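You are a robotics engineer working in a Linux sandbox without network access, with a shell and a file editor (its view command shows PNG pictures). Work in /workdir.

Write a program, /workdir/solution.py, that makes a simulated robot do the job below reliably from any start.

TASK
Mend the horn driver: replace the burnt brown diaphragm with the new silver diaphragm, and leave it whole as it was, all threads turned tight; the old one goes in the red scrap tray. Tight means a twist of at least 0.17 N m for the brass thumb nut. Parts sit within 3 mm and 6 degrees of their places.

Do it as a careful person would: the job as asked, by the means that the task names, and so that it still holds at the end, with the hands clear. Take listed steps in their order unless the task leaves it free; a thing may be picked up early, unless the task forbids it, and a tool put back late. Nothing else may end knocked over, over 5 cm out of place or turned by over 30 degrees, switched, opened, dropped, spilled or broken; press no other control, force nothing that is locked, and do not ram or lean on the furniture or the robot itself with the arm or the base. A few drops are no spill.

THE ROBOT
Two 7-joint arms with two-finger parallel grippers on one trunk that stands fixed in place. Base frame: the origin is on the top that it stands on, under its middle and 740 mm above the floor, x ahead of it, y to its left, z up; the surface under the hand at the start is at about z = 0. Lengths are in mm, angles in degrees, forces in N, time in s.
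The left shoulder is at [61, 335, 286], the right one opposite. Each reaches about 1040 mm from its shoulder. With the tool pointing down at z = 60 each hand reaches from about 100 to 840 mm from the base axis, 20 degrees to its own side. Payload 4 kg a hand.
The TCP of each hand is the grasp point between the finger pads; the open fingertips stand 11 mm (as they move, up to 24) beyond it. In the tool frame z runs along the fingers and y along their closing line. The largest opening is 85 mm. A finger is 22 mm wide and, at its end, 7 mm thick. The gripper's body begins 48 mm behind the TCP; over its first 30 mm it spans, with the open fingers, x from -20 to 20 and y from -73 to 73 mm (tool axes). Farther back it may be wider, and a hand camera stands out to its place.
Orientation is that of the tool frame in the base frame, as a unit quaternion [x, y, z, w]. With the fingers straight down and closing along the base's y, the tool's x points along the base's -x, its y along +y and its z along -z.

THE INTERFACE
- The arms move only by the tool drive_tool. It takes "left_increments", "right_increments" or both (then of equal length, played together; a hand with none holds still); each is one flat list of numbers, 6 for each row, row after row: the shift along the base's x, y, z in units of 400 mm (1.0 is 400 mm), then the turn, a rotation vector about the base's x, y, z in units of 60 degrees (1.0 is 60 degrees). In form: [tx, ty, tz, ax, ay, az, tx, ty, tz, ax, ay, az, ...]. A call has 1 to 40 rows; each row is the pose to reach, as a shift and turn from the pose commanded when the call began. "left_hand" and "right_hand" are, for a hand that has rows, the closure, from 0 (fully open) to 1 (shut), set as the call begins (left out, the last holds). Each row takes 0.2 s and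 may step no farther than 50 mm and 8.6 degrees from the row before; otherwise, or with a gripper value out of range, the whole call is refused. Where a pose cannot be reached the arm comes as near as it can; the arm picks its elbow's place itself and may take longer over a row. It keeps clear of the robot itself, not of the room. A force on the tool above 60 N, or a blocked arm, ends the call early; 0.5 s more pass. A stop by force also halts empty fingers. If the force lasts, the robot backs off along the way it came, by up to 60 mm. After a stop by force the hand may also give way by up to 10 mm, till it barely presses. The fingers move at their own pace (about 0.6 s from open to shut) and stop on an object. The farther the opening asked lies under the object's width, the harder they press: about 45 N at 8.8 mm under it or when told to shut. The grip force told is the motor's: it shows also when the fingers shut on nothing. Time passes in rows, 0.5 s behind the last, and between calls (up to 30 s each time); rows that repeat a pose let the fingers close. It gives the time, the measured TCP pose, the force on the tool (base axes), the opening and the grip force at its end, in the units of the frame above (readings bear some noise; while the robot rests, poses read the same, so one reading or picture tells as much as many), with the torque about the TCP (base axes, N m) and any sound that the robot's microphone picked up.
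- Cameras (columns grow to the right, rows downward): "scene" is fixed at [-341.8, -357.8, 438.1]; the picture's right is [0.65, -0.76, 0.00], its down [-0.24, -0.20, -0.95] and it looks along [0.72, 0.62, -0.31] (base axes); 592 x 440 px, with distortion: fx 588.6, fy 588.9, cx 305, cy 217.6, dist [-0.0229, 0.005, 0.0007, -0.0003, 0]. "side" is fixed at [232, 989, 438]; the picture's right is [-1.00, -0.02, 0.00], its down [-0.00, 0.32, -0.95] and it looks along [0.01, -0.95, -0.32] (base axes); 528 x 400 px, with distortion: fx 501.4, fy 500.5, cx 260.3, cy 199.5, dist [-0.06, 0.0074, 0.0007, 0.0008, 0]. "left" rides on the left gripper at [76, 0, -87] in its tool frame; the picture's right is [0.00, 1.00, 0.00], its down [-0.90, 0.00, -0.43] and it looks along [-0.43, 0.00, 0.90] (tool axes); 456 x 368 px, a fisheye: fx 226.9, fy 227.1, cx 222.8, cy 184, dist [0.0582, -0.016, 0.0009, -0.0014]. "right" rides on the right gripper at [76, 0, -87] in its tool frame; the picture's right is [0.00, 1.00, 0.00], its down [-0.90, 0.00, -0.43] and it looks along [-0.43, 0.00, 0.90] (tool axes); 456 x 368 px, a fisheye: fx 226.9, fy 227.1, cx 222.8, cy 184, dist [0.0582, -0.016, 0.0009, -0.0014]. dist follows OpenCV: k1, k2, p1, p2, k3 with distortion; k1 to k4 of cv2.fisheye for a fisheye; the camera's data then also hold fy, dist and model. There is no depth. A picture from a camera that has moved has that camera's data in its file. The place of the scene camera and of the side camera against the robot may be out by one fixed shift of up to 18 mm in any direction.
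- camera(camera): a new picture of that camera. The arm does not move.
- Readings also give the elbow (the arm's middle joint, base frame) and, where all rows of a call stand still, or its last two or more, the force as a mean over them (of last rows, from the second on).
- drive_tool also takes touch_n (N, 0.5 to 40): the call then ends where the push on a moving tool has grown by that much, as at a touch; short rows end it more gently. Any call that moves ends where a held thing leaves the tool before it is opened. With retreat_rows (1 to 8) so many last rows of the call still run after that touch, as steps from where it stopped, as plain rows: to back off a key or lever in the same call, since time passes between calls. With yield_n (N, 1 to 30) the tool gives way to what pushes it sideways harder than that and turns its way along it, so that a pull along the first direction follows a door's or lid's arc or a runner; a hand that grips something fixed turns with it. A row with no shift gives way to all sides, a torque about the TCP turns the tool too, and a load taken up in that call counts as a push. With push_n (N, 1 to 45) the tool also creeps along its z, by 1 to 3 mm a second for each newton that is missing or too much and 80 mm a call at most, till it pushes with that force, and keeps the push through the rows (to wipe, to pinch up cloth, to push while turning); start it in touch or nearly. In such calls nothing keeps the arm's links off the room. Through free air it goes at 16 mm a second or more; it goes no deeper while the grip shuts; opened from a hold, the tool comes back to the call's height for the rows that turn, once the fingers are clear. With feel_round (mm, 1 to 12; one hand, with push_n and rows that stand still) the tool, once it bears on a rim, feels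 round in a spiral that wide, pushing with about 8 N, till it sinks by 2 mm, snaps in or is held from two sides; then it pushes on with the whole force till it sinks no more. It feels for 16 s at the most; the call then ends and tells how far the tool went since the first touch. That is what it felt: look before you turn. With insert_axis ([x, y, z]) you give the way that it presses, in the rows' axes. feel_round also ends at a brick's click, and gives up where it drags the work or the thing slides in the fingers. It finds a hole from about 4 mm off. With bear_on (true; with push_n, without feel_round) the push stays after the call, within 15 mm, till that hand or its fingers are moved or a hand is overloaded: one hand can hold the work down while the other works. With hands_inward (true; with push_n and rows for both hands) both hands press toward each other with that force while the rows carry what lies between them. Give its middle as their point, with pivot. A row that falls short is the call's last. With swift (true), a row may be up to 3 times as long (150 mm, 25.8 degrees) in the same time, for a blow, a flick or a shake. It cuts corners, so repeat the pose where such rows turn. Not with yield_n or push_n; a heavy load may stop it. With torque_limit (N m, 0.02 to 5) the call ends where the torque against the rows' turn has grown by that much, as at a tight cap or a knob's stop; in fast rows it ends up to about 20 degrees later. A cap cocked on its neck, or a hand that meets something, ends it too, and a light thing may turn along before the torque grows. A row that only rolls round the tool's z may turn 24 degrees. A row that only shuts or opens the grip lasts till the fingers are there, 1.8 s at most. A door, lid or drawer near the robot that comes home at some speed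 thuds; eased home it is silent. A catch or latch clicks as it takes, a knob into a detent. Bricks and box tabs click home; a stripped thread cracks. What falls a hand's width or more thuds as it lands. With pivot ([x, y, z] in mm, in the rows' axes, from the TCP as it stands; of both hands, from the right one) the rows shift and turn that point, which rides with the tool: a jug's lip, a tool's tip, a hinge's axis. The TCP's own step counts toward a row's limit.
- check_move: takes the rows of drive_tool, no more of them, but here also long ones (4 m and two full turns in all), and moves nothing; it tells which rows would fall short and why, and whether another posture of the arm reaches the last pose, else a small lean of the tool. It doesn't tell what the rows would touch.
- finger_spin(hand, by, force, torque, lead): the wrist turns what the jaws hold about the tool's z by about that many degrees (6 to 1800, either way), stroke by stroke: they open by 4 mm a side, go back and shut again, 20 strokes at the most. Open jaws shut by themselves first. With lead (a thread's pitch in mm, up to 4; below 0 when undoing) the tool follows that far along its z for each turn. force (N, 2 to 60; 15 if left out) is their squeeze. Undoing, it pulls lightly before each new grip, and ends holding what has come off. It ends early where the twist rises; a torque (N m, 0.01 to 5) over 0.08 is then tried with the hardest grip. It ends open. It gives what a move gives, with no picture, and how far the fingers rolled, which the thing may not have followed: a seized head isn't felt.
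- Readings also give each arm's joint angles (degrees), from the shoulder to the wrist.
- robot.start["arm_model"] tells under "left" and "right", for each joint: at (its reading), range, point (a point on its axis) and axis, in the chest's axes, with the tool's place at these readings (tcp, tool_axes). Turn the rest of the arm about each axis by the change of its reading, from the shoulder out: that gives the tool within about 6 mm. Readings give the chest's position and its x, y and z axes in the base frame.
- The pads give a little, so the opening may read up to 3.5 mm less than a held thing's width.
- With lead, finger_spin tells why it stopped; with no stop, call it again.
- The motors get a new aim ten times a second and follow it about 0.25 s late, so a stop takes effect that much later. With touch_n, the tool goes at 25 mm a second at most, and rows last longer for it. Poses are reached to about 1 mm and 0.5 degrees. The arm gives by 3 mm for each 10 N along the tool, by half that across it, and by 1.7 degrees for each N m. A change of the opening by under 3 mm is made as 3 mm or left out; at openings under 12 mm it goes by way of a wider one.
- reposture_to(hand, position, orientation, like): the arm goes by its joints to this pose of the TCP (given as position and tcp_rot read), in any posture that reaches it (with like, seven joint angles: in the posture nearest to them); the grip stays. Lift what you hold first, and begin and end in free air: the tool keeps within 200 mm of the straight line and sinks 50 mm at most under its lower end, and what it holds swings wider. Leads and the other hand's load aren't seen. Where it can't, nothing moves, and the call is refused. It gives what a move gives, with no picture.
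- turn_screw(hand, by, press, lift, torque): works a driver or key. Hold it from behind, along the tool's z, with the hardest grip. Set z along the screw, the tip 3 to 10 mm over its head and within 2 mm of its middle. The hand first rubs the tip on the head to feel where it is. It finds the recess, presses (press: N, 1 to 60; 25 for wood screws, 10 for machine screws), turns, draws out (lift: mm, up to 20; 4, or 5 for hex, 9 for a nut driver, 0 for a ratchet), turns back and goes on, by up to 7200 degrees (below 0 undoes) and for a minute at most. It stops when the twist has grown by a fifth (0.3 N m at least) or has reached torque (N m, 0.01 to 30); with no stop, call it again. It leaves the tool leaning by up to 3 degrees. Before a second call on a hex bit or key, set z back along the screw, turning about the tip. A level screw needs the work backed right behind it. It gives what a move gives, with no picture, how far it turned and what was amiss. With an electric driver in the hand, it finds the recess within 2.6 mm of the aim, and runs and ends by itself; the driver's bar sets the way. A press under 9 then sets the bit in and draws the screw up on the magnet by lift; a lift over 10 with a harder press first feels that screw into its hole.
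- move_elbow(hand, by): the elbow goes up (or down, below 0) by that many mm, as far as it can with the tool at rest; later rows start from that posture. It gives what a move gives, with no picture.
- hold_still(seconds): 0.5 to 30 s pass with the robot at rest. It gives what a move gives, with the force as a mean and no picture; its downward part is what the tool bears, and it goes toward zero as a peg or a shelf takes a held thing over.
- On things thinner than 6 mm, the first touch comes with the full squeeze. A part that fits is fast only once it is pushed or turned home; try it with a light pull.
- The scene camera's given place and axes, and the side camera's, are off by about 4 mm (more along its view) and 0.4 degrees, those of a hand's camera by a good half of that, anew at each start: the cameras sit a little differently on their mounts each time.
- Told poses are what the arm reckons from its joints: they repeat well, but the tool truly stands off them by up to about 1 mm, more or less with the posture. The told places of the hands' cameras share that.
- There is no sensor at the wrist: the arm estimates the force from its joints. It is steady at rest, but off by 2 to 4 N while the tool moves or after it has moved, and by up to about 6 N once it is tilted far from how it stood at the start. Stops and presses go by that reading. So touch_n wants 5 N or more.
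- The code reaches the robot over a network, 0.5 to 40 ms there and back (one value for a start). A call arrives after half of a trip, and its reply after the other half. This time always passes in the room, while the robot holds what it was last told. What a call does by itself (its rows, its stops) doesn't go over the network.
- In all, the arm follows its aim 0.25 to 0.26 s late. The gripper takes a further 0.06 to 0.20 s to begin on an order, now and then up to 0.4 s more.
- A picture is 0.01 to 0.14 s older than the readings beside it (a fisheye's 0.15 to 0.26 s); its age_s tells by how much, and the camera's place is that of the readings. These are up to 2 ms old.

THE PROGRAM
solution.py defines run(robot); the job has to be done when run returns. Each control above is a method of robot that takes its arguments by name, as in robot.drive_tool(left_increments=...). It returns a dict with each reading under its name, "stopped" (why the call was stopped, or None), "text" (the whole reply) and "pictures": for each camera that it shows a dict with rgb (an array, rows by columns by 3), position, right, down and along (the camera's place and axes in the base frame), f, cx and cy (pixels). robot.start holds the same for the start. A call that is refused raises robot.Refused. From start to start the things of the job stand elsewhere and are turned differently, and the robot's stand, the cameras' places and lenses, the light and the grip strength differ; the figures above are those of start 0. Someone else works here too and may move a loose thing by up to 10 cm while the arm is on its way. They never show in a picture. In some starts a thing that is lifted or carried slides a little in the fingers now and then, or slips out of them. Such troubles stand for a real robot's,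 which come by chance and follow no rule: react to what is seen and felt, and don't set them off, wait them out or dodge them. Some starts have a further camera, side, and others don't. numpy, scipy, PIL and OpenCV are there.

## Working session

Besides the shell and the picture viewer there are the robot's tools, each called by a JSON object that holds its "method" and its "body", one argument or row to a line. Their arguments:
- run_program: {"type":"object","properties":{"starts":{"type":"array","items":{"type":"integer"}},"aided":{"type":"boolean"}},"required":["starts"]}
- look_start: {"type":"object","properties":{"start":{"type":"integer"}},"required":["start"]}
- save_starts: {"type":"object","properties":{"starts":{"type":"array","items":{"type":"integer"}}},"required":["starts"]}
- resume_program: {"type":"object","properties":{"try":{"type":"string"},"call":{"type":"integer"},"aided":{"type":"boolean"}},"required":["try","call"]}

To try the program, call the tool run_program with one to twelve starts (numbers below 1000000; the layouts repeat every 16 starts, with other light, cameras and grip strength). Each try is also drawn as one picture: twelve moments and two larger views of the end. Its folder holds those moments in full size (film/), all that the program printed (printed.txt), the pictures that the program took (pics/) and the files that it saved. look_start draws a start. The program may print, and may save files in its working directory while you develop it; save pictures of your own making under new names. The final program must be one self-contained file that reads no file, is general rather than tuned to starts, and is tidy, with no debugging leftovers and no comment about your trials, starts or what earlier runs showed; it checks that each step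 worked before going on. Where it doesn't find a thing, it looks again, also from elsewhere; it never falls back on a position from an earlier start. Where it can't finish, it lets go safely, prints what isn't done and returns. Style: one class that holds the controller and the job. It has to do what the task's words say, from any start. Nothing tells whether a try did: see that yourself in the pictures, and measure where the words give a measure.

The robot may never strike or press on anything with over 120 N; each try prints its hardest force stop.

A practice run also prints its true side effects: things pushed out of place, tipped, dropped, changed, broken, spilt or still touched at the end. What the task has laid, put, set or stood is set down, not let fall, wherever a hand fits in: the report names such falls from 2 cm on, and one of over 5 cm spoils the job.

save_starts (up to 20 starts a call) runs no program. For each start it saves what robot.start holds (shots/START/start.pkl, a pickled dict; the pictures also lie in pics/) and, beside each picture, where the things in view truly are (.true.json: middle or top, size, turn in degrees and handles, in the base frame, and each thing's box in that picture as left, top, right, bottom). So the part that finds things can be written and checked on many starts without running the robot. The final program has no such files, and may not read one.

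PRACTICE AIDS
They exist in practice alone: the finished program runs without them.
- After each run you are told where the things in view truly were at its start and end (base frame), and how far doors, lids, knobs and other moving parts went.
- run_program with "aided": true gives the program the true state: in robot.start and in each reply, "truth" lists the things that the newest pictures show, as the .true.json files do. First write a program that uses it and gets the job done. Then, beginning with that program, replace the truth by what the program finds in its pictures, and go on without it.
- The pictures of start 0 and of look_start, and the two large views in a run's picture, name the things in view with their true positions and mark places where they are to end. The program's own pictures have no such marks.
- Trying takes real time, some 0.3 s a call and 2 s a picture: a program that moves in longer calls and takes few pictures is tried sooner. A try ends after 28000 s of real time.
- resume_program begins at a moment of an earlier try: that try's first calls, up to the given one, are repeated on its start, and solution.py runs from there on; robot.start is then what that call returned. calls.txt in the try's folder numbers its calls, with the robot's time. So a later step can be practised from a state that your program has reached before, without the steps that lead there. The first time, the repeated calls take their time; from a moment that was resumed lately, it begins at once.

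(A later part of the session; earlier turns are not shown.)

```bash
cd /workdir; sed -n 1,400p runs/011_start13/trace.txt | cut -c1-230 | awk 'NR>25 && NR<215' | grep -v hold_ | sed 's/  */ /g' | head -170
```

```text
 #25 PIC 6
 #26 52s drive <544.5 102.8 531.4 h-24.9 t29.7> F[-1.1 4.7 -0.3] Tz-0.21 w85.1 g0.0 J[20 12 -8 59 2 79 -2] 
 #28 PIC 7
 #29 56s drive <361.1 29.1 544.0 h-44.9 t20.0> F[0.3 0.3 0.2] Tz0.2 w85.1 g0.0 J[ 31 5 -17 61 2 94 -2] 
 #31 PIC 8
 #32 61s drive <160.8 53.2 499.9 h-69.9 t0.6> F[ 1.7 -0.7 -0.6] Tz0.22 w85.1 g0.2 J[ 42 0 -28 71 0 109 1] 
 #33 62s move_ <160.9 53.0 499.8 h-69.9 t0.6> F[ 1.7 -0.6 -0.6] Tz0.22 w85.1 g0.2 J[ 42 0 -28 71 0 109 1] {'by': 200}
 #35 PIC 9
 #36 68s drive <305.7 194.2 499.6 h-29.1 t0.1> F[-3. 0.2 2.4] Tz-0.03 w85.1 g0.0 J[ 21 -2 -7 73 0 109 1] 
 #37 70s drive <314.0 212.1 500.2 h-25.2 t0.1> F[-0.1 -0.9 -1. ] Tz0.14 w85.1 g0.0 J[ 19 -2 -6 73 0 109 1] 
 #39 PIC 10
> unscrew (nut 1)
 > reach_for (nut 1, fn)
 > plan (nut 1, (<546.7 160.2 71.0 h0.0 t0.0>))
 < plan {hand=left grasp=<0.0 -0.0 38.8 h-30.0 t0.0> goal=<546.7 160.2 71.0 h0.0 t0.0> direct=True}
 > calibrate ()
 > sight (driver)
 #40 84s drive <445.4 158.6 152.8 h-23.7 t0.0> F[-0.2 1.4 0.2] Tz0.14 w85.1 g0.1 J[ 20 26 -6 104 3 50 -3] 
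 #42 PIC 11
 > recognise (pic, driver)
 = fit <518.6 125.5 0.0 h0.0 t0.0> -> (<519.2 125.9 0.0 h-27.9 t0.0>, 0.66)
 = fit <519.2 125.9 0.0 h52.1 t0.0> -> (<520.1 126.3 0.0 h52.6 t0.0>, 0.46)
 < recognise <520.1 126.3 0.0 h52.6 t0.0>
 > sight (driver)
 #43 86s drive <450.7 156.7 153.0 h-23.7 t0.0> F[-1.1 0.2 -1.2] Tz0.0 w85.1 g0.2 J[ 20 26 -6 103 3 50 -3] 
 #45 PIC 12
 > recognise (pic, driver)
 = fit <518.7 125.3 0.0 h0.0 t0.0> -> (<519.4 126.1 0.0 h-29.3 t0.0>, 0.70)
 = fit <519.4 126.1 0.0 h52.7 t0.0> -> (<519.6 127.3 0.0 h53.3 t0.0>, 0.50)
 < recognise <519.6 127.3 0.0 h53.3 t0.0>
 < sight pic
 #46 90s drive <505.0 134.4 119.4 h-24.2 t0.1> F[-2.3 0.1 -1.9] Tz0.21 w85.1 g0.0 J[20 36 -5 94 4 51 -3] 
 #48 PIC 13
 > recognise (pic, driver)
 = fit <524.4 121.6 0.0 h0.0 t0.0> -> (<522.7 124.4 0.0 h1.0 t0.0>, 0.66)
 = fit <522.7 124.4 0.0 h55.0 t0.0> -> (<521.4 125.6 0.0 h53.2 t0.0>, 0.37)
 < recognise <521.4 125.6 0.0 h53.2 t0.0>
 #49 93s drive <447.9 103.5 222.0 h-23.7 t0.1> F[-0.5 1. -1. ] Tz0.02 w85.1 g0.1 J[26 24 -6 93 3 64 -9] 
 #51 PIC 14
 > recognise (pic, driver)
 = fit <519.2 124.8 0.0 h0.0 t0.0> -> (<519.4 125.1 0.0 h-17.8 t0.0>, 0.76)
 = fit <519.4 125.1 0.0 h53.2 t0.0> -> (<519.4 125.3 0.0 h52.8 t0.0>, 0.79)
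 < recognise <519.4 125.3 0.0 h52.8 t0.0>
 #52 97s drive <481.0 125.0 199.9 h-53.9 t0.1> F[-0.1 1.5 1.4] Tz0.12 w85.1 g0.0 J[ 18 28 -13 91 7 62 22] 
 #53 99s drive <516.3 153.9 174.7 h-87.7 t0.3> F[-1.1 -2.2 1.4] Tz0.18 w85.1 g0.1 J[ 8 33 -20 89 12 60 56] 
 #54 100s move_ <516.2 153.7 175.0 h-87.7 t0.3> F[-2.3 0.1 -0.2] Tz0.16 w85.1 g0.1 J[19 31 -3 90 2 59 66] {'by': 200}
 #55 103s drive <542.0 178.8 156.1 h-113.7 t0.2> F[-1.9 -0.7 1. ] Tz0.18 w85.1 g0.1 J[13 35 -8 87 5 58 92] 
 #57 PIC 15
 > recognise (pic, driver)
 = fit <520.8 124.0 0.0 h0.0 t0.0> -> (<521.2 125.0 0.0 h-26.6 t0.0>, 0.78)
 = fit <521.2 125.0 0.0 h52.4 t0.0> -> (<522.4 125.2 0.0 h52.0 t0.0>, 0.59)
 < recognise <522.4 125.2 0.0 h52.0 t0.0>
 #58 106s drive <553.9 129.6 122.2 h-114.2 t0.3> F[-0.8 1.2 -0.9] Tz0.1 w85.1 g0.1 J[18 41 -7 83 6 56 87] 
 #60 PIC 16
 > recognise (pic, driver)
 = fit <520.2 120.8 0.0 h0.0 t0.0> -> (<521.6 123.6 0.0 h-31.1 t0.0>, 0.79)
 = fit <521.6 123.6 0.0 h49.9 t0.0> -> (<521.7 125.0 0.0 h53.5 t0.0>, 0.53)
 < recognise <521.7 125.0 0.0 h53.5 t0.0>
 #61 110s drive <521.5 164.4 140.0 h-69.1 t0.1> F[-0.4 0. -1.3] Tz0.0 w85.1 g0.0 J[22 34 3 92 -2 54 52] 
 #62 112s drive <488.9 195.0 155.9 h-23.5 t0.2> F[ 1.5 -3.2 -0.9] Tz-0.06 w85.1 g0.1 J[ 29 29 17 100 -10 53 16] 
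 #64 PIC 17
 > recognise (pic, driver)
 = fit <520.9 127.2 0.0 h0.0 t0.0> -> (<520.3 126.8 0.0 h-24.4 t0.0>, 0.75)
 = fit <520.3 126.8 0.0 h52.6 t0.0> -> (<519.6 126.7 0.0 h52.2 t0.0>, 0.58)
 < recognise <519.6 126.7 0.0 h52.2 t0.0>
 #65 116s drive <495.0 157.1 155.9 h6.5 t0.3> F[0.4 3.9 0.2] Tz-0.04 w85.1 g0.0 J[ 37 32 24 96 -15 56 -15] 
 #66 117s move_ <494.9 157.4 155.7 h6.5 t0.2> F[-1. 2.4 -0.9] Tz-0.07 w85.1 g0.1 J[ 27 30 8 95 -5 55 -23] {'by': 200}
 #67 120s drive <497.7 111.2 155.7 h40.2 t0.4> F[-0.7 1.2 0.7] Tz0.0 w85.1 g0.1 J[ 37 33 17 92 -10 57 -58] 
 #68 122s drive <496.8 75.9 156.2 h66.4 t0.2> F[ 0. 1.2 -0.8] Tz-0.08 w85.1 g0.1 J[ 44 36 23 88 -15 60 -84] 
 #69 122s move_ <496.8 76.0 156.4 h66.4 t0.2> F[ 0. 1.3 -0.8] Tz-0.08 w85.1 g0.0 J[ 44 36 23 88 -15 60 -84] {'by': 200}
 #71 PIC 18
 > recognise (pic, driver)
 = fit <519.1 124.2 0.0 h0.0 t0.0> -> (<518.9 124.4 0.0 h-28.0 t0.0>, 0.76)
 = fit <518.9 124.4 0.0 h52.0 t0.0> -> (<520.3 124.8 0.0 h51.9 t0.0>, 0.54)
 < recognise <520.3 124.8 0.0 h51.9 t0.0>
 #72 126s drive <541.4 100.9 122.4 h65.9 t0.1> F[-3.5 -0.4 -0.9] Tz0.22 w85.1 g0.1 J[ 38 41 22 84 -17 58 -78] 
 #73 127s move_ <541.5 100.7 122.9 h65.9 t0.2> F[-0.7 -0.2 -0.3] Tz0.01 w85.1 g0.0 J[ 30 40 8 84 -6 57 -87] {'by': 200}
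 #75 PIC 19
 > recognise (pic, driver)
 = fit <521.6 130.8 0.0 h0.0 t0.0> -> (<522.4 126.9 0.0 h-6.4 t0.0>, 0.50)
 = fit <522.4 126.9 0.0 h53.6 t0.0> -> (<519.9 124.6 0.0 h52.7 t0.0>, 0.50)
 < recognise <519.9 124.6 0.0 h52.7 t0.0>
 > plan (nut 1, (<513.1 172.3 71.0 h53.3 t0.0>))
 < plan {hand=left grasp=<0.0 -0.0 38.8 h-60.0 t0.0> goal=<513.1 172.3 71.0 h53.3 t0.0> direct=True}
 > sight (driver, <513.1 172.3 109.8 h-6.7 t0.0>)
 #76 131s drive <488.8 119.0 139.0 h27.2 t0.2> F[ 0.6 0. -0.7] Tz0.03 w85.1 g0.2 J[ 24 33 -2 95 2 52 -55] 
 #77 133s drive <444.1 136.2 152.5 h-6.7 t0.0> F[ 0.3 -2.2 -2.1] Tz0.0 w85.1 g0.2 J[ 18 27 -12 103 7 51 -26] 
 #79 PIC 20
 > recognise (pic, driver)
 = fit <519.5 123.9 0.0 h0.0 t0.0> -> (<520.1 124.4 0.0 h-0.0 t0.0>, 0.59)
 = fit <520.1 124.4 0.0 h53.0 t0.0> -> (<520.0 124.6 0.0 h53.1 t0.0>, 0.97)
 < recognise <520.0 124.6 0.0 h53.1 t0.0>
 < sight pic
 #80 136s drive <514.3 169.9 132.4 h-6.7 t0.1> F[-3. 1.1 -0.3] Tz0.01 w85.1 g0.1 J[ 12 34 -10 94 7 52 -19] 
 #81 138s drive <514.3 169.8 132.5 h-6.7 t0.0> F[-3.1 1.1 -0.4] Tz0.01 w33.6 g0.0 J[ 12 34 -10 94 7 52 -19] {'left_hand': 0.6}
 #83 PIC 21
 = fit <520.0 124.6 0.0 h53.1 t0.0> -> (<520.5 125.3 0.0 h52.6 t0.0>, 0.65)
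 > home_in (<513.7 169.6 125.8 h-6.9 t0.0>)
 #84 141s drive <514.0 173.2 135.5 h-7.2 t0.1> F[-1.2 -0.5 1.5] Tz0.04 w33.6 g0.1 J[ 12 34 -11 94 8 53 -18] 
 #85 142s drive <515.0 171.6 130.6 h-7.2 t0.1> F[-0.8 1.2 -0.3] Tz0.04 w33.6 g0.1 J[ 12 35 -11 94 8 52 -18] 
 #86 143s drive <513.7 169.3 126.3 h-7.2 t0.1> F[-2. 2.5 0.2] Tz0.08 w33.6 g0.1 J[ 13 35 -10 94 8 52 -19] 
 > lower (<513.7 169.6 109.8 h-6.9 t0.0>)
 #87 145s drive <513.6 169.1 109.5 h-7.2 t0.1> F[-1.8 1.4 1.6] Tz0.09 w33.6 g0.0 J[ 13 36 -10 95 8 49 -19] {'touch_n': 7}
 < lower -0.33
 < reach_for {hand=left grasp=<0.0 -0.0 38.8 h-60.0 t0.0> goal=<513.1 172.3 71.0 h53.3 t0.0> direct=True}
 #88 212s finge <514.3 170.5 111.5 h-177.1 t0.9> F[-1.4 1.9 0.6] Tz-0.09 w32.5 g0.0 J[ 47 41 46 97 -36 56 -171] {'by': -900, 'lead': -0.8, 'force': 45} TEXT fingers rolled: -731.0 strokes: 6
 > reach_for (nut 1, fn)
 > plan (nut 1, (<513.7 169.6 71.0 h53.1 t0.0>))
 < plan {hand=left grasp=<0.0 -0.0 38.8 h-60.0 t0.0> goal=<513.7 169.6 71.0 h53.1 t0.0> direct=True}
 > sight (driver, <513.7 169.6 109.8 h-6.9 t0.0>)
 #89 214s drive <501.4 164.8 132.4 h147.2 t0.4> F[-0.5 1.1 -1.2] Tz0.13 w32.8 g0.0 J[ 47 37 42 98 -29 56 -141] 
 #90 216s move_ <500.9 165.4 132.5 h147.3 t0.4> F[-1.4 -1.3 -1.2] Tz0.14 w32.8 g0.1 J[ 37 34 26 98 -18 52 -152] {'by': 200}
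 #91 218s drive <485.7 155.3 132.2 h105.8 t0.2> F[-1.2 0.3 0.9] Tz-0.03 w32.8 g0.1 J[ 32 32 15 99 -10 50 -118] 
 #92 220s drive <469.9 147.0 137.1 h64.8 t0.1> F[-2.1 0.5 -1.1] Tz0.07 w32.8 g0.1 J[ 27 30 4 101 -3 50 -86] 
 #93 223s drive <456.3 139.0 146.0 h23.7 t0.2> F[-1.3 0.9 0.4] Tz0.09 w32.8 g0.0 J[ 21 28 -6 101 4 50 -53] 
 #94 225s drive <444.1 133.5 153.0 h-6.9 t0.3> F[0.2 0.2 0.2] Tz-0.01 w32.8 g0.0 J[ 16 28 -16 102 9 51 -29] 
 #96 PIC 22
 > recognise (pic, driver)
 = fit <519.2 124.0 0.0 h0.0 t0.0> -> (<520.2 125.0 0.0 h-0.0 t0.0>, 0.58)
 = fit <520.2 125.0 0.0 h53.0 t0.0> -> (<519.9 124.8 0.0 h53.1 t0.0>, 0.98)
 < recognise <519.9 124.8 0.0 h53.1 t0.0>
 < sight pic
 #97 228s drive <513.8 170.4 131.8 h-6.8 t0.5> F[-2.5 -1.3 -0.3] Tz0.02 w32.8 g0.0 J[ 10 35 -14 94 10 52 -21] 
 #98 229s drive <513.8 170.3 131.9 h-6.8 t0.5> F[-2.5 -1.2 -0.1] Tz0.03 w32.8 g0.0 J[ 10 35 -14 94 10 52 -21] {'left_hand': 0.6}
 #100 PIC 23
 = fit <519.9 124.8 0.0 h53.1 t0.0> -> (<520.4 125.2 0.0 h52.9 t0.0>, 0.64)
 > home_in (<513.5 169.9 125.8 h-6.9 t0.0>)
 #101 232s drive <514.5 173.9 135.1 h-6.8 t0.3> F[-1.9 2.2 0.3] Tz-0.05 w32.5 g0.1 J[ 10 34 -14 94 10 53 -21] 
 #102 233s drive <514.4 171.5 131.0 h-6.8 t0.3> F[-1. 2.2 -0.8] Tz-0.05 w32.5 g0.2 J[ 10 35 -14 94 10 52 -21] 
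 #103 234s drive <513.1 169.2 126.0 h-6.8 t0.4> F[-1.4 0.8 -0.1] Tz0.18 w32.5 g0.1 J[ 11 35 -14 94 10 52 -22] 
 > lower (<513.5 169.9 109.8 h-6.9 t0.0>)
 #104 237s drive <513.8 170.0 110.0 h-6.8 t0.4> F[-1.2 -0.7 2.1] Tz0.15 w32.5 g0.1 J[ 11 37 -13 95 11 49 -22] {'touch_n': 7}
 < lower 0.17
 < reach_for {hand=left grasp=<0.0 -0.0 38.8 h-60.0 t0.0> goal=<513.7 169.6 71.0 h53.1 t0.0> direct=True}
 #105 312s finge <514.3 170.5 112.7 h172.7 t0.7> F[ 0.6 -0.6 1.5] Tz-0.08 w32.5 g0.0 J[ 47 42 46 96 -36 58 -161] {'by': -900, 'lead': -0.8, 'force': 45} TEXT fingers rolled: -900.0 strokes: 6
 > reach_for (nut 1, fn)
 > plan (nut 1, (<513.5 169.9 71.0 h53.1 t0.0>))
 < plan {hand=left grasp=<0.0 -0.0 38.8 h-60.0 t0.0> goal=<513.5 169.9 71.0 h53.1 t0.0> direct=True}
 > sight (driver, <513.5 169.9 109.8 h-6.9 t0.0>)
 #106 315s drive <497.3 163.2 131.9 h126.8 t0.2> F[-0.1 1.3 1.7] Tz0.01 w32.5 g0.1 J[ 44 36 36 98 -25 55 -125] 
 #107 317s move_ <497.5 163.3 131.9 h126.8 t0.2> F[-1.9 -0.9 -0.3] Tz-0.07 w32.5 g0.2 J[ 25 32 6 97 -4 51 -144] {'by': 200}
 #108 320s drive <480.0 151.5 134.0 h80.1 t0.5> F[ 0.1 -0.2 0.8] Tz0.01 w32.5 g0.1 J[ 19 31 -7 99 5 50 -108] 
 #109 322s drive <462.5 142.3 143.5 h34.1 t0.4> F[-1. -0.8 -1.6] Tz0.02 w32.5 g0.1 J[ 12 30 -19 100 12 51 -70] 
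 #110 324s move_ <462.5 142.2 143.3 h34.1 t0.4> F[-0.1 -0.3 0.9] Tz-0.07 w32.5 g0.0 J[ 23 29 -3 101 2 50 -61] {'by': 200}
 #111 326s drive <444.0 133.7 152.7 h-6.7 t0.5> F[1. 0.1 1.2] Tz0.08 w32.5 g0.0 J[ 17 28 -14 102 8 51 -28] 
 #113 PIC 24
 > recognise (pic, driver)
 = fit <519.2 123.5 0.0 h0.0 t0.0> -> (<519.7 124.9 0.0 h-0.1 t0.0>, 0.54)
 = fit <519.7 124.9 0.0 h52.9 t0.0> -> (<519.5 124.7 0.0 h53.1 t0.0>, 0.98)
 < recognise <519.5 124.7 0.0 h53.1 t0.0>
 < sight pic
 #114 329s drive <513.2 170.0 131.8 h-6.7 t0.5> F[-0.7 1.7 2.6] Tz-0.06 w32.5 g0.0 J[ 11 35 -12 94 9 53 -20] 
 #115 330s drive <513.2 169.9 132.0 h-6.7 t0.4> F[-0.8 1.7 2.8] Tz-0.07 w32.5 g0.1 J[ 11 35 -12 94 9 53 -20] {'left_hand': 0.6}
 #117 PIC 25
 = fit <519.5 124.7 0.0 h53.1 t0.0> -> (<520.4 125.0 0.0 h53.2 t0.0>, 0.67)
 > home_in (<513.1 169.7 125.8 h-6.9 t0.0>)
 #118 333s drive <514.2 173.5 135.4 h-7.2 t0.2> F[-0.9 -0.1 0. ] Tz-0.05 w32.5 g0.2 J[ 11 34 -13 94 9 53 -20] 
 #119 334s drive <513.8 171.7 130.8 h-7.2 t0.2> F[-1.8 -0.2 3.2] Tz0.18 w32.5 g0.1 J[ 11 35 -12 94 9 52 -20] 
 #120 335s drive <513.4 169.5 126.2 h-7.2 t0.2> F[-1.3 1.5 2. ] Tz0.31 w32.5 g0.0 J[ 11 35 -12 94 9 51 -20] 
 > lower (<513.1 169.7 109.8 h-6.9 t0.0>)
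 #121 338s drive <513.3 169.5 110.0 h-7.2 t0.2> F[-1.8 0.8 -0.1] Tz0.11 w32.5 g0.1 J[ 12 36 -12 96 10 49 -20] {'touch_n': 7}
 < lower 0.17
 < reach_for {hand=left grasp=<0.0 -0.0 38.8 h-60.0 t0.0> goal=<513.5 169.9 71.0 h53.1 t0.0> direct=True}
 #122 380s finge <514.2 169.9 116.6 h-177.3 t0.5> F[ 1.6 -2.2 -0.8] Tz0.05 w22.4 g45.7 J[ 52 45 55 97 -41 61 -167] {'by': -900, 'lead': -0.8, 'force': 45} STOP it has come off its thread and is still held TEXT fingers ro
 > lift_out (nut 1, <0.0 -0.0 38.8 h-0.0 t0.0>)
 #124 PIC 26
 = fit <513.1 169.7 71.0 h53.1 t0.0> -> (<514.4 170.1 71.0 h53.2 t0.0>, 0.29)
 #125 382s drive <514.2 170.0 129.6 h-177.3 t0.5> F[-1.9 -0.3 -2.5] Tz0.06 w22.4 g46.0 J[ 53 44 56 96 -39 62 -168] 
```

View /workdir/runs/011_start13/film.png

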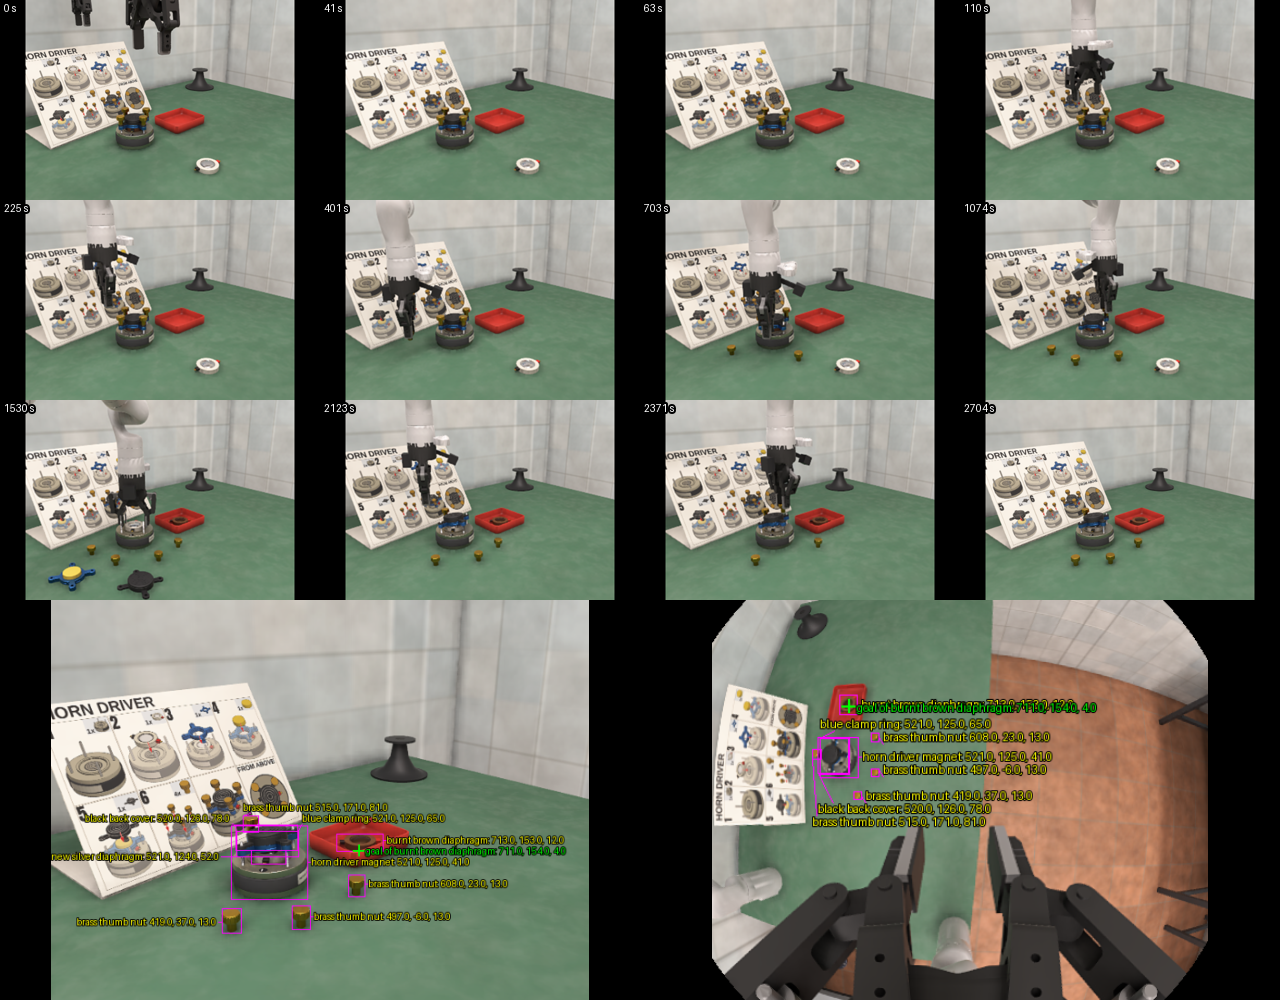

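```bash
cd /workdir && cat > tr.sh <<'E'
#!/bin/bash
# tr.sh run from_call to_call
awk -v a=$2 -v b=$3 '{ if (match($0,/#[0-9]+ /)) n=substr($0,RSTART+1,RLENGTH-2)+0; if (n>=a && n<=b) print }' runs/$1/trace.txt | grep -v -e ' hold_ ' -e '> recognise' -e '< reach_for' -e '> plan' -e '< sight' | sed 's/  */ /g; s/\[ /[/g; s/ \]/]/g; s/ t0\.[0-9]>/>/g; s/ drive//' | cut -c1-${4:-250}
E
chmod +x tr.sh; grep -n -e '^>' -e '^!' -A0 runs/011_start13/trace.txt | head -0; grep -E '^[>!]|finge|is_seated|final_twist|feel_round' runs/011_start13/trace.txt | sed 's/  */ /g; s/\[ /[/g; s/ \]/]/g; s/ t0\.[0-9]>/>/g; s/{.*}//' | cut -c1-260 | head -70
```

```text
> survey ()
> unscrew (nut 1)
 #88 212s finge <514.3 170.5 111.5 h-177.1> F[-1.4 1.9 0.6] Tz-0.09 w32.5 g0.0 J[47 41 46 97 -36 56 -171]  TEXT fingers rolled: -731.0 strokes: 6
 #105 312s finge <514.3 170.5 112.7 h172.7> F[0.6 -0.6 1.5] Tz-0.08 w32.5 g0.0 J[47 42 46 96 -36 58 -161]  TEXT fingers rolled: -900.0 strokes: 6
 #122 380s finge <514.2 169.9 116.6 h-177.3> F[1.6 -2.2 -0.8] Tz0.05 w22.4 g45.7 J[52 45 55 97 -41 61 -167]  STOP it has come off its thread and is still held TEXT fingers rolled: -550.0 strokes: 4 stopped: it has come off its thread and is still held
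> unscrew (nut 2)
 #154 497s finge <527.4 79.3 112.1 h173.8> F[-1.7 0.7 0.3] Tz0.08 w32.5 g0.1 J[55 48 49 87 -38 63 -172]  TEXT fingers rolled: -751.0 strokes: 6
 #172 601s finge <527.1 79.4 112.0 h142.8> F[-1.8 0.3 0.5] Tz0.11 w32.8 g0.2 J[50 45 40 86 -32 61 -146]  TEXT fingers rolled: -900.0 strokes: 6
 #189 668s finge <526.9 79.7 116.3 h172.8> F[0.4 0.2 0.2] Tz-0.16 w22.1 g46.1 J[56 48 50 86 -40 65 -170]  STOP it has come off its thread and is still held TEXT fingers rolled: -570.0 strokes: 4 stopped: it has come off its thread and is still held
> unscrew (nut 3)
 #223 787s finge <474.4 118.6 111.5 h-176.9> F[-2. 1. 0.3] Tz0.14 w32.5 g0.0 J[60 42 52 101 -38 56 -176]  TEXT fingers rolled: -761.0 strokes: 6
 #242 891s finge <475.0 119.0 112.4 h142.7> F[0.3 0.7 -0.9] Tz0.0 w32.8 g0.1 J[55 40 45 100 -34 55 -139]  TEXT fingers rolled: -900.0 strokes: 6
 #260 959s finge <474.5 118.4 116.1 h-177.5> F[-1.1 0.1 -2.1] Tz0.03 w22.1 g46.1 J[62 44 57 100 -42 60 -172]  STOP it has come off its thread and is still held TEXT fingers rolled: -580.0 strokes: 4 stopped: it has come off its thread and is still held
> unscrew (nut 4)
 #291 1074s finge <566.1 131.5 111.7 h173.1> F[-3.6 3.3 0.2] Tz0.18 w32.5 g0.1 J[44 47 42 83 -34 63 -168]  TEXT fingers rolled: -721.0 strokes: 6
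 #307 1174s finge <566.1 131.2 112.8 h173.6> F[-0.3 2.3 0.2] Tz0.03 w32.8 g0.0 J[44 47 42 83 -34 63 -169]  TEXT fingers rolled: -900.0 strokes: 6
 #323 1240s finge <565.8 131.6 116.8 h173.2> F[-2.2 1.8 -2.3] Tz-0.04 w22.1 g45.3 J[45 47 43 83 -34 63 -169]  STOP it has come off its thread and is still held TEXT fingers rolled: -540.0 strokes: 4 stopped: it has come off its thread and is still held
> take_off (cover)
> take_off (ring)
> scrap (old diaphragm)
> install (new diaphragm)
 > is_seated (new diaphragm)
 < is_seated True
> install (ring)
 > is_seated (ring)
 < is_seated True
> install (pad)
 > is_seated (pad)
 < is_seated True
> install (cover)
 > is_seated (cover)
 < is_seated True
> screw_on (nut 1)
 #605 1720s finge <514.5 170.5 112.6 h-98.3> F[-0.2 -0.5 0.3] Tz-0.03 w32.5 g0.0 J[53 62 19 41 -18 80 -139]  TEXT fingers rolled: 900.0 strokes: 6
 #623 1812s finge <514.5 170.6 107.4 h172.7> F[-1.5 0.1 -0.6] Tz0.04 w32.5 g0.1 J[-10 46 -50 95 41 58 134]  TEXT fingers rolled: 900.0 strokes: 6
 #642 1901s finge <514.3 170.6 108.8 h173.0> F[-3.4 1.8 0.8] Tz-0.05 w32.5 g0.0 J[-8 46 -46 94 38 58 136]  TEXT fingers rolled: 900.0 strokes: 6
 #661 1976s finge <514.5 170.7 109.7 h-139.9> F[-1.4 0.5 0.2] Tz-0.02 w32.5 g0.0 J[2 39 -28 95 22 51 102]  STOP the twist at the wrist rose to the torque asked for TEXT fingers rolled: 288.0 strokes: 7 stopped: the twist at the wrist rose to the torque asked f
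 > final_twist ()
 < final_twist 0.04
 #680 2017s finge <514.1 170.8 110.4 h-28.0> F[-1.7 2.2 1.5] Tz-0.12 w32.5 g0.1 J[25 36 9 96 -7 48 15]  STOP the twist at the wrist rose to the torque asked for TEXT fingers rolled: 15.0 strokes: 2 stopped: the twist at the wrist rose to the torque asked for
 > final_twist ()
 < final_twist 0.41
 > is_seated (nut 1)
 < is_seated False
! screw_on nut 1 isn't down on the cover
> screw_on (nut 1)
 #699 2052s finge <513.2 170.9 110.6 h-15.5> F[-0.2 0.1 -0.4] Tz-0.06 w32.5 g0.1 J[26 36 10 96 -7 49 2]  STOP the twist at the wrist rose to the torque asked for TEXT fingers rolled: 1.0 strokes: 2 stopped: the twist at the wrist rose to the torque asked for
 > final_twist ()
 < final_twist 0.20
 #714 2083s finge <513.9 171.0 110.1 h-17.1> F[-3.6 2.9 1.1] Tz0.08 w32.5 g0.0 J[24 36 8 96 -6 49 3]  STOP the twist at the wrist rose to the torque asked for TEXT fingers rolled: 2.0 strokes: 2 stopped: the twist at the wrist rose to the torque asked for
 > final_twist ()
 < final_twist 0.00
 #729 2113s finge <514.6 170.7 110.1 h-15.6> F[-0.7 -0.5 0.] Tz-0.02 w32.5 g0.0 J[24 36 7 95 -5 50 1]  STOP the twist at the wrist rose to the torque asked for TEXT fingers rolled: 2.0 strokes: 2 stopped: the twist at the wrist rose to the torque asked for
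 > final_twist ()
 < final_twist 0.23
 > is_seated (nut 1)
 < is_seated True
> screw_on (nut 2)
 #765 2177s drive <524.1 80.0 121.7 h45.2> F[-0.8 -3.1 7.8] Tz0.06 w22.1 g27.1 J[33 39 8 86 -7 55 -68]  TEXT left joints allow a turn about the tool's z of: [290.0, -140.0] the left tool went since the first touch: [-2.2, 0.4, -1.5]
! screw_on the nut 2 doesn't go down into its place
> set_aside ()
> screw_on (nut 2)
 #805 2252s drive <524.7 78.6 121.8 h-2.2> F[2.2 0.8 6.6] Tz0.06 w22.1 g26.6 J[34 39 9 86 -7 55 -21]  TEXT left joints allow a turn about the tool's z of: [240.0, -190.0] the left tool went since the first touch: [-2.1, -1.2, -1.1]
! screw_on the nut 2 doesn't go down into its place
> set_aside ()
> screw_on (nut 2)
 #843 2322s drive <529.0 82.6 121.2 h22.1> F[-6.8 0.7 11.4] Tz-0.12 w22.1 g23.2 J[36 40 14 85 -11 56 -41]  TEXT left joints allow a turn about the tool's z of: [270.0, -170.0] the left tool went since the first touch: [3.0, 2.8, -1.8]
! screw_on the nut 2 doesn't go down into its place
> set_aside ()
> screw_on (nut 2)
```

```bash
cd /workdir && ./tr.sh 011_start13 572 606 | sed 's/J\[[^]]*\]//' ; echo; for r in "661 664" "680 684" "699 702" "714 717" "729 732"; do ./tr.sh 011_start13 $r 150| grep '#' | sed 's/J\[[^]]*\]//'; done
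```

```text
 #572 1617s <518.7 123.5 89.9 h50.8> F[1.3 -0.1 1.9] Tz0.11 w69.2 g0.0  {'right_hand': 0.18823529411764706}
 #573 1618s <518.9 123.3 103.7 h50.8> F[0.5 0.5 -1.1] Tz-0.18 w69.2 g0.0  
 > is_seated (cover)
 > sight (driver)
 #574 1620s <465.6 69.5 153.3 h44.7> F[1.5 1.5 -0.8] Tz-0.22 w69.2 g0.0  
 #576 PIC 103
 = fit <519.4 123.5 0.0 h0.0> -> (<520.4 122.6 0.0 h0.1>, 0.42)
 = fit <520.4 122.6 0.0 h53.1> -> (<519.7 122.6 0.0 h51.4>, 0.52)
 < recognise <519.7 122.6 0.0 h51.4>
 = fit <519.7 122.6 66.0 h51.4> -> (<519.9 123.6 66.0 h51.5>, 0.50)
 < is_seated True
> screw_on (nut 1)
 > install (nut 1)
 > reach_for (nut 1, fn)
 < plan {hand=right grasp=<0.0 0.0 38.8 h30.0> goal=<514.6 167.8 71.0 h51.4> direct=True}
 > sight (nut 1, <383.9 123.9 38.8 h0.5>)
 #577 1624s <380.6 105.0 111.6 h20.4> F[1.4 0.2 0.] Tz0.14 w69.2 g0.1  
 #578 1626s <308.0 123.4 75.4 h0.8> F[0.5 -0.6 -0.3] Tz-0.18 w69.2 g0.0  
 #580 PIC 104
 = fit <383.5 121.6 0.0 h0.0> -> (<383.1 121.5 0.0 h0.0>, 0.90)
 < recognise <383.1 121.5 0.0 h0.0>
 #581 1630s <382.7 121.7 64.7 h0.1> F[-0.4 -0.3 -0.1] Tz0.04 w69.2 g0.0  
 #582 1631s <382.7 121.7 64.7 h0.1> F[-0.6 -0.3 -0.1] Tz0.04 w33.9 g0.0  {'right_hand': 0.6}
 #584 PIC 105
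 = fit <383.1 121.5 0.0 h-30.0> -> (<381.2 122.7 0.0 h-30.1>, 0.56)
 > home_in (<383.1 121.5 54.8 h0.0>)
 #585 1633s <380.0 123.7 64.7 h-0.3> F[0.6 0.8 1.8] Tz-0.11 w33.9 g0.0  
 #586 1634s <381.4 122.6 59.8 h-0.3> F[0.5 0.6 1.8] Tz0.1 w33.9 g0.1  
 #587 1636s <383.8 121.8 54.5 h-0.3> F[0.6 0.7 1.7] Tz0.06 w33.9 g0.1  
 > lower (<383.1 121.5 38.8 h0.0>)
 #588 1638s <383.4 121.4 38.9 h-0.3> F[0.6 -0.6 1.5] Tz0.02 w33.9 g0.1  {'touch_n': 7}
 < lower 0.07
 #589 1639s <383.5 121.4 39.1 h-0.3> F[0.6 -0.8 1.6] Tz-0.01 w22.4 g26.7  {'right_hand': 0.8}
 > lift_out (nut 1, <0.0 0.0 38.8 h30.0>)
 #591 PIC 106
 = fit <383.1 121.5 0.0 h-30.0> -> (<380.6 120.6 0.0 h-30.0>, 0.56)
 #592 1642s <383.8 122.2 49.3 h-0.3> F[1.5 0.4 -1.9] Tz-0.26 w22.1 g26.9  
 > insert ()
 > sight (driver, <514.6 167.8 109.8 h81.4>)
 #593 1644s <429.3 99.5 85.2 h28.2> F[-0.5 -0.5 -0.5] Tz-0.07 w22.1 g26.4  
 #594 1647s <472.6 73.4 147.5 h57.1> F[0.2 1.4 0.2] Tz0.01 w22.1 g26.7  
 #595 1649s <507.9 47.7 152.8 h81.2> F[1. 0.5 -0.4] Tz-0.08 w22.1 g25.8  
 #597 PIC 107
 = fit <519.7 123.5 0.0 h0.0> -> (<520.3 122.5 0.0 h0.1>, 0.39)
 = fit <520.3 122.5 0.0 h53.1> -> (<519.7 122.6 0.0 h51.7>, 0.53)
 < recognise <519.7 122.6 0.0 h51.7>
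 #599 PIC 108
 = fit <508.2 44.7 113.8 h51.6> -> (<507.8 44.4 113.8 h51.6>, 0.56)
 #600 1653s <512.9 168.8 148.2 h81.2> F[0.3 -0.4 -0.9] Tz-0.01 w22.1 g26.5  
 > home_in (<514.1 168.6 127.1 h81.4>)
 #601 1654s <510.8 171.4 136.5 h81.8> F[0.9 0.1 1.3] Tz0.13 w22.1 g26.7  
 #602 1655s <512.4 170.1 132.2 h81.8> F[0.8 -0.8 1.7] Tz0.08 w22.1 g26.9  
 #603 1657s <514.0 168.1 127.7 h81.8> F[0.7 0.3 1.1] Tz0.05 w22.1 g26.5  
 > lower (<514.1 168.6 113.1 h81.4>)
 #604 1659s <513.6 169.3 114.8 h81.8> F[-1.4 -0.2 5.1] Tz0.05 w22.1 g25.9  {'touch_n': 7}
 < lower 1.70
 #605 1720s finge <514.5 170.5 112.6 h-98.3> F[-0.2 -0.5 0.3] Tz-0.03 w32.5 g0.0  {'by': 900, 'lead': 0.8, 'force': 15, 'torque': 0.3} TEXT fingers rolled: 900.0 strokes: 6
 > reach_for (nut 1, fn)
 < plan {hand=left grasp=<0.0 -0.0 38.8 h-60.0> goal=<514.4 167.8 71.0 h51.7> direct=True}
 > rest ()
 #606 1723s <506.6 -15.4 226.7 h-73.2 t7.3> F[0.8 0.7 -1.4] Tz0.11 w32.5 g0.1  

 #661 1976s finge <514.5 170.7 109.7 h-139.9> F[-1.4 0.5 0.2] Tz-0.02 w32.5 g0.0  {'by': 900, 'lead': 0.8, 'force': 15, 'torqu
 #662 1978s <514.5 170.7 109.8 h-139.8> F[-1.3 0.5 0.1] Tz0.03 w22.1 g45.8  {'left_hand': 1.0}
 #663 1980s <514.5 170.8 109.7 h-151.6> F[-0.5 0.8 -0.1] Tz0.15 w22.1 g46.0  
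 #664 1982s <514.5 170.8 109.7 h-151.8> F[-0.6 1.6 -0.5] Tz0.11 w32.5 g0.0  {'left_hand': 0.6235294117647059}
 #680 2017s finge <514.1 170.8 110.4 h-28.0> F[-1.7 2.2 1.5] Tz-0.12 w32.5 g0.1  {'by': 900, 'lead': 0.8, 'force': 15, 'torque':
 #681 2018s <514.1 170.8 110.4 h-27.9> F[-1.8 2. 1.7] Tz-0.08 w22.1 g45.7  {'left_hand': 1.0}
 #682 2020s <513.9 171.2 110.3 h-39.2> F[-1.5 -0.3 0.5] Tz0.33 w22.1 g46.0  
 #683 2022s <514.0 171.2 110.3 h-39.9> F[-0.9 -0.3 1.2] Tz-0.08 w32.5 g0.2  {'left_hand': 0.6235294117647059}
 #684 2024s <513.6 171.0 130.1 h-39.9> F[-2.2 0.6 -1.8] Tz0.0 w32.5 g0.0  
 #699 2052s finge <513.2 170.9 110.6 h-15.5> F[-0.2 0.1 -0.4] Tz-0.06 w32.5 g0.1  {'by': 900, 'lead': 0.8, 'force': 15, 'torque'
 #700 2054s <513.2 170.9 110.6 h-15.4> F[-0.3 0. -0.1] Tz-0.03 w22.1 g46.5  {'left_hand': 1.0}
 #701 2056s <513.4 171.2 110.8 h-27.2> F[-2. 0.5 -0.7] Tz0.17 w22.1 g45.5  
 #702 2057s <513.4 171.1 110.8 h-27.7> F[-1.2 0.9 -1.] Tz-0.03 w32.5 g0.1  {'left_hand': 0.6235294117647059}
 #714 2083s finge <513.9 171.0 110.1 h-17.1> F[-3.6 2.9 1.1] Tz0.08 w32.5 g0.0  {'by': 900, 'lead': 0.8, 'force': 15, 'torque': 0
 #715 2084s <513.9 171.0 110.2 h-17.0> F[-3.5 2.9 1.2] Tz0.19 w22.1 g46.2  {'left_hand': 1.0}
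 #716 2086s <514.0 171.1 110.3 h-28.8> F[-2.2 2. 2.3] Tz0.13 w22.1 g46.0  
 #717 2088s <514.0 171.1 110.3 h-29.0> F[-2.4 1.7 2.9] Tz0.13 w32.5 g0.0  {'left_hand': 0.6235294117647059}
 #729 2113s finge <514.6 170.7 110.1 h-15.6> F[-0.7 -0.5 0.] Tz-0.02 w32.5 g0.0  {'by': 900, 'lead': 0.8, 'force': 15, 'torque': 
 #730 2115s <514.6 170.7 110.1 h-15.6> F[-0.7 -0.5 0.1] Tz0.05 w22.1 g45.9  {'left_hand': 1.0}
 #731 2117s <514.5 170.8 110.2 h-27.1> F[-2. 1.6 0.8] Tz0.19 w22.1 g46.2  
 #732 2119s <514.5 170.8 110.2 h-27.5> F[-1.9 1.9 0.6] Tz-0.04 w32.5 g0.0  {'left_hand': 0.6235294117647059}
```

```bash
cd /workdir && ./tr.sh 011_start13 590 608 | grep '#' | sed 's/F\[.*J/J/' | cut -c1-110; grep -n -B22 -m1 'not in the fingers' runs/011_start4/trace.txt | sed 's/  */ /g' | cut -c1-260 | tail -14;  grep -n -B12 -m1 'fell short' runs/011_start4/trace.txt | sed 's/  */ /g' | cut -c1-260
```

```text
 #591 PIC 106
 #592 1642s <383.8 122.2 49.3 h-0.3> J[58 49 8 82 -8 50 -49] 
 #593 1644s <429.3 99.5 85.2 h28.2> J[49 47 0 77 0 56 -21] 
 #594 1647s <472.6 73.4 147.5 h57.1> J[40 44 -7 71 6 65 9] 
 #595 1649s <507.9 47.7 152.8 h81.2> J[34 46 -13 68 10 68 34] 
 #597 PIC 107
 #599 PIC 108
 #600 1653s <512.9 168.8 148.2 h81.2> J[44 60 -12 38 11 83 30] 
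 #601 1654s <510.8 171.4 136.5 h81.8> J[45 61 -12 39 11 81 30] 
 #602 1655s <512.4 170.1 132.2 h81.8> J[44 61 -12 39 11 81 30] 
 #603 1657s <514.0 168.1 127.7 h81.8> J[44 61 -12 40 11 80 30] 
 #604 1659s <513.6 169.3 114.8 h81.8> J[44 62 -12 41 11 78 30] {'touch_n': 7}
 #605 1720s finge <514.5 170.5 112.6 h-98.3> J[53 62 19 41 -18 80 -139] {'by': 900, 'lead': 0.8, 'force': 15, 
 #606 1723s <506.6 -15.4 226.7 h-73.2 t7.3> J[48 38 18 69 -4 77 -106] 
 #607 1724s move_ <506.7 -15.5 226.6 h-73.3 t7.3> J[48 38 18 69 -4 77 -106] {'by': 200}
 #608 1728s <488.1 -183.0 362.9 h-43.7 t14.7> J[40 15 16 81 10 79 -70] 
346- #201 694s drive <184.5 168.2 148.0 h118.5 t0.3> F[-0.6 -0.2 -0.1] Tz-0.04 w22.1 g42.5 J[ 87 37 18 87 -13 59 53] 
347- #202 694s move_ <184.6 168.3 148.2 h118.6 t0.3> F[-0.7 0.1 0.2] Tz-0.04 w22.1 g41.9 J[ 87 37 18 87 -13 59 54] {'by': 200}
348- #203 696s drive <174.9 166.6 132.2 h90.0 t0.4> F[-0.9 -1.1 0.9] Tz0.28 w22.1 g41.7 J[ 93 38 26 89 -18 57 28] 
349- #204 698s move_ <175.0 166.3 132.8 h90.0 t0.3> F[-0.1 -0.1 -0.4] Tz0.1 w22.1 g41.7 J[ 87 37 16 89 -12 56 23] {'by': 200}
350- #205 699s hold_ <174.9 166.3 132.6 h90.1 t0.1> F[ 0.1 -0.2 -0.6] Tz0.11 w22.1 g41.7 J[ 87 37 16 89 -12 56 23] {'seconds': 0.5}
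351- #206 PIC 36
352- > set_down (<175.0 242.5 0.0 h90.0 t0.0>)
353- #207 702s drive <175.0 242.3 229.5 h90.1 t0.3> F[-0.6 -1.2 0.8] Tz-0.04 w22.1 g42.0 J[ 86 41 16 62 -11 78 18] 
354- > lower (<175.0 242.5 35.8 h90.0 t0.0>)
355- #208 707s drive <175.4 242.8 185.3 h90.1 t0.3> F[ 0.1 -0.9 0.3] Tz0.05 w22.1 g41.2 J[ 86 43 16 66 -11 72 19] {'touch_n': 7}
356- #209 712s drive <174.7 242.2 141.4 h90.1 t0.1> F[-0.8 -0.4 1.2] Tz0.09 w22.1 g41.4 J[ 86 45 15 70 -11 66 19] {'touch_n': 7}
357- #210 718s drive <175.5 242.1 97.7 h90.1 t0.1> F[-0.6 0.2 0.7] Tz0.11 w22.1 g41.7 J[ 86 48 14 73 -12 60 20] {'touch_n': 7}
358- #211 720s drive <174.5 242.7 76.5 h90.0 t0.1> F[ 0. -0.8 1.5] Tz0.15 w0.0 g32.0 J[ 86 50 14 74 -13 57 20] {'touch_n': 7} STOP stopped in row 11 (right hand): the held thing left the tool; the commanded pose is now the measured one TEXT right joints allow 
359: ! lower the nut 2 is not in the fingers
837- #455 PIC 77
838- > recognise (pic, new diaphragm)
839- = fit <231.1 337.2 0.0 h0.0 t0.0> -> (<231.3 337.1 0.0 h-11.4 t0.0>, 1.00)
840- = fit <231.3 337.1 0.0 h178.6 t0.0> -> (<231.3 337.2 0.0 h179.5 t0.0>, 0.95)
841- < recognise <231.3 337.2 0.0 h179.5 t0.0>
842- > plan (new diaphragm, (<249.7 131.0 44.0 h-111.9 t0.0>))
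843- < plan {hand=right grasp=<-0.0 0.0 23.2 h180.0 t0.0> goal=<249.7 131.0 44.0 h-111.9 t0.0> direct=True}
844- > sight (new diaphragm, <231.3 337.2 23.2 h-0.5 t0.0>)
845- #456 1486s drive <254.1 311.7 71.3 h103.6 t0.1> F[-1. -0.7 0.5] Tz0.0 w65.6 g0.0 J[73 62 -1 47 1 71 30] 
846- #457 1489s drive <220.3 323.1 69.3 h67.8 t0.2> F[-0.3 -0.8 1.2] Tz0.16 w65.6 g0.1 J[79 63 8 46 -7 72 -5] 
847- #458 1491s drive <186.9 330.7 117.5 h31.4 t0.3> F[-1.2 -0.5 1.2] Tz0.07 w65.6 g0.1 J[ 84 60 14 42 -12 78 -42] 
848- #459 1493s drive <166.8 335.2 197.7 h12.2 t0.0> F[0.4 0.3 1.1] Tz-0.16 w65.6 g0.1 J[ 85 59 17 31 -14 91 -64] 
849: ! sight the right hand fell short of its pose
```

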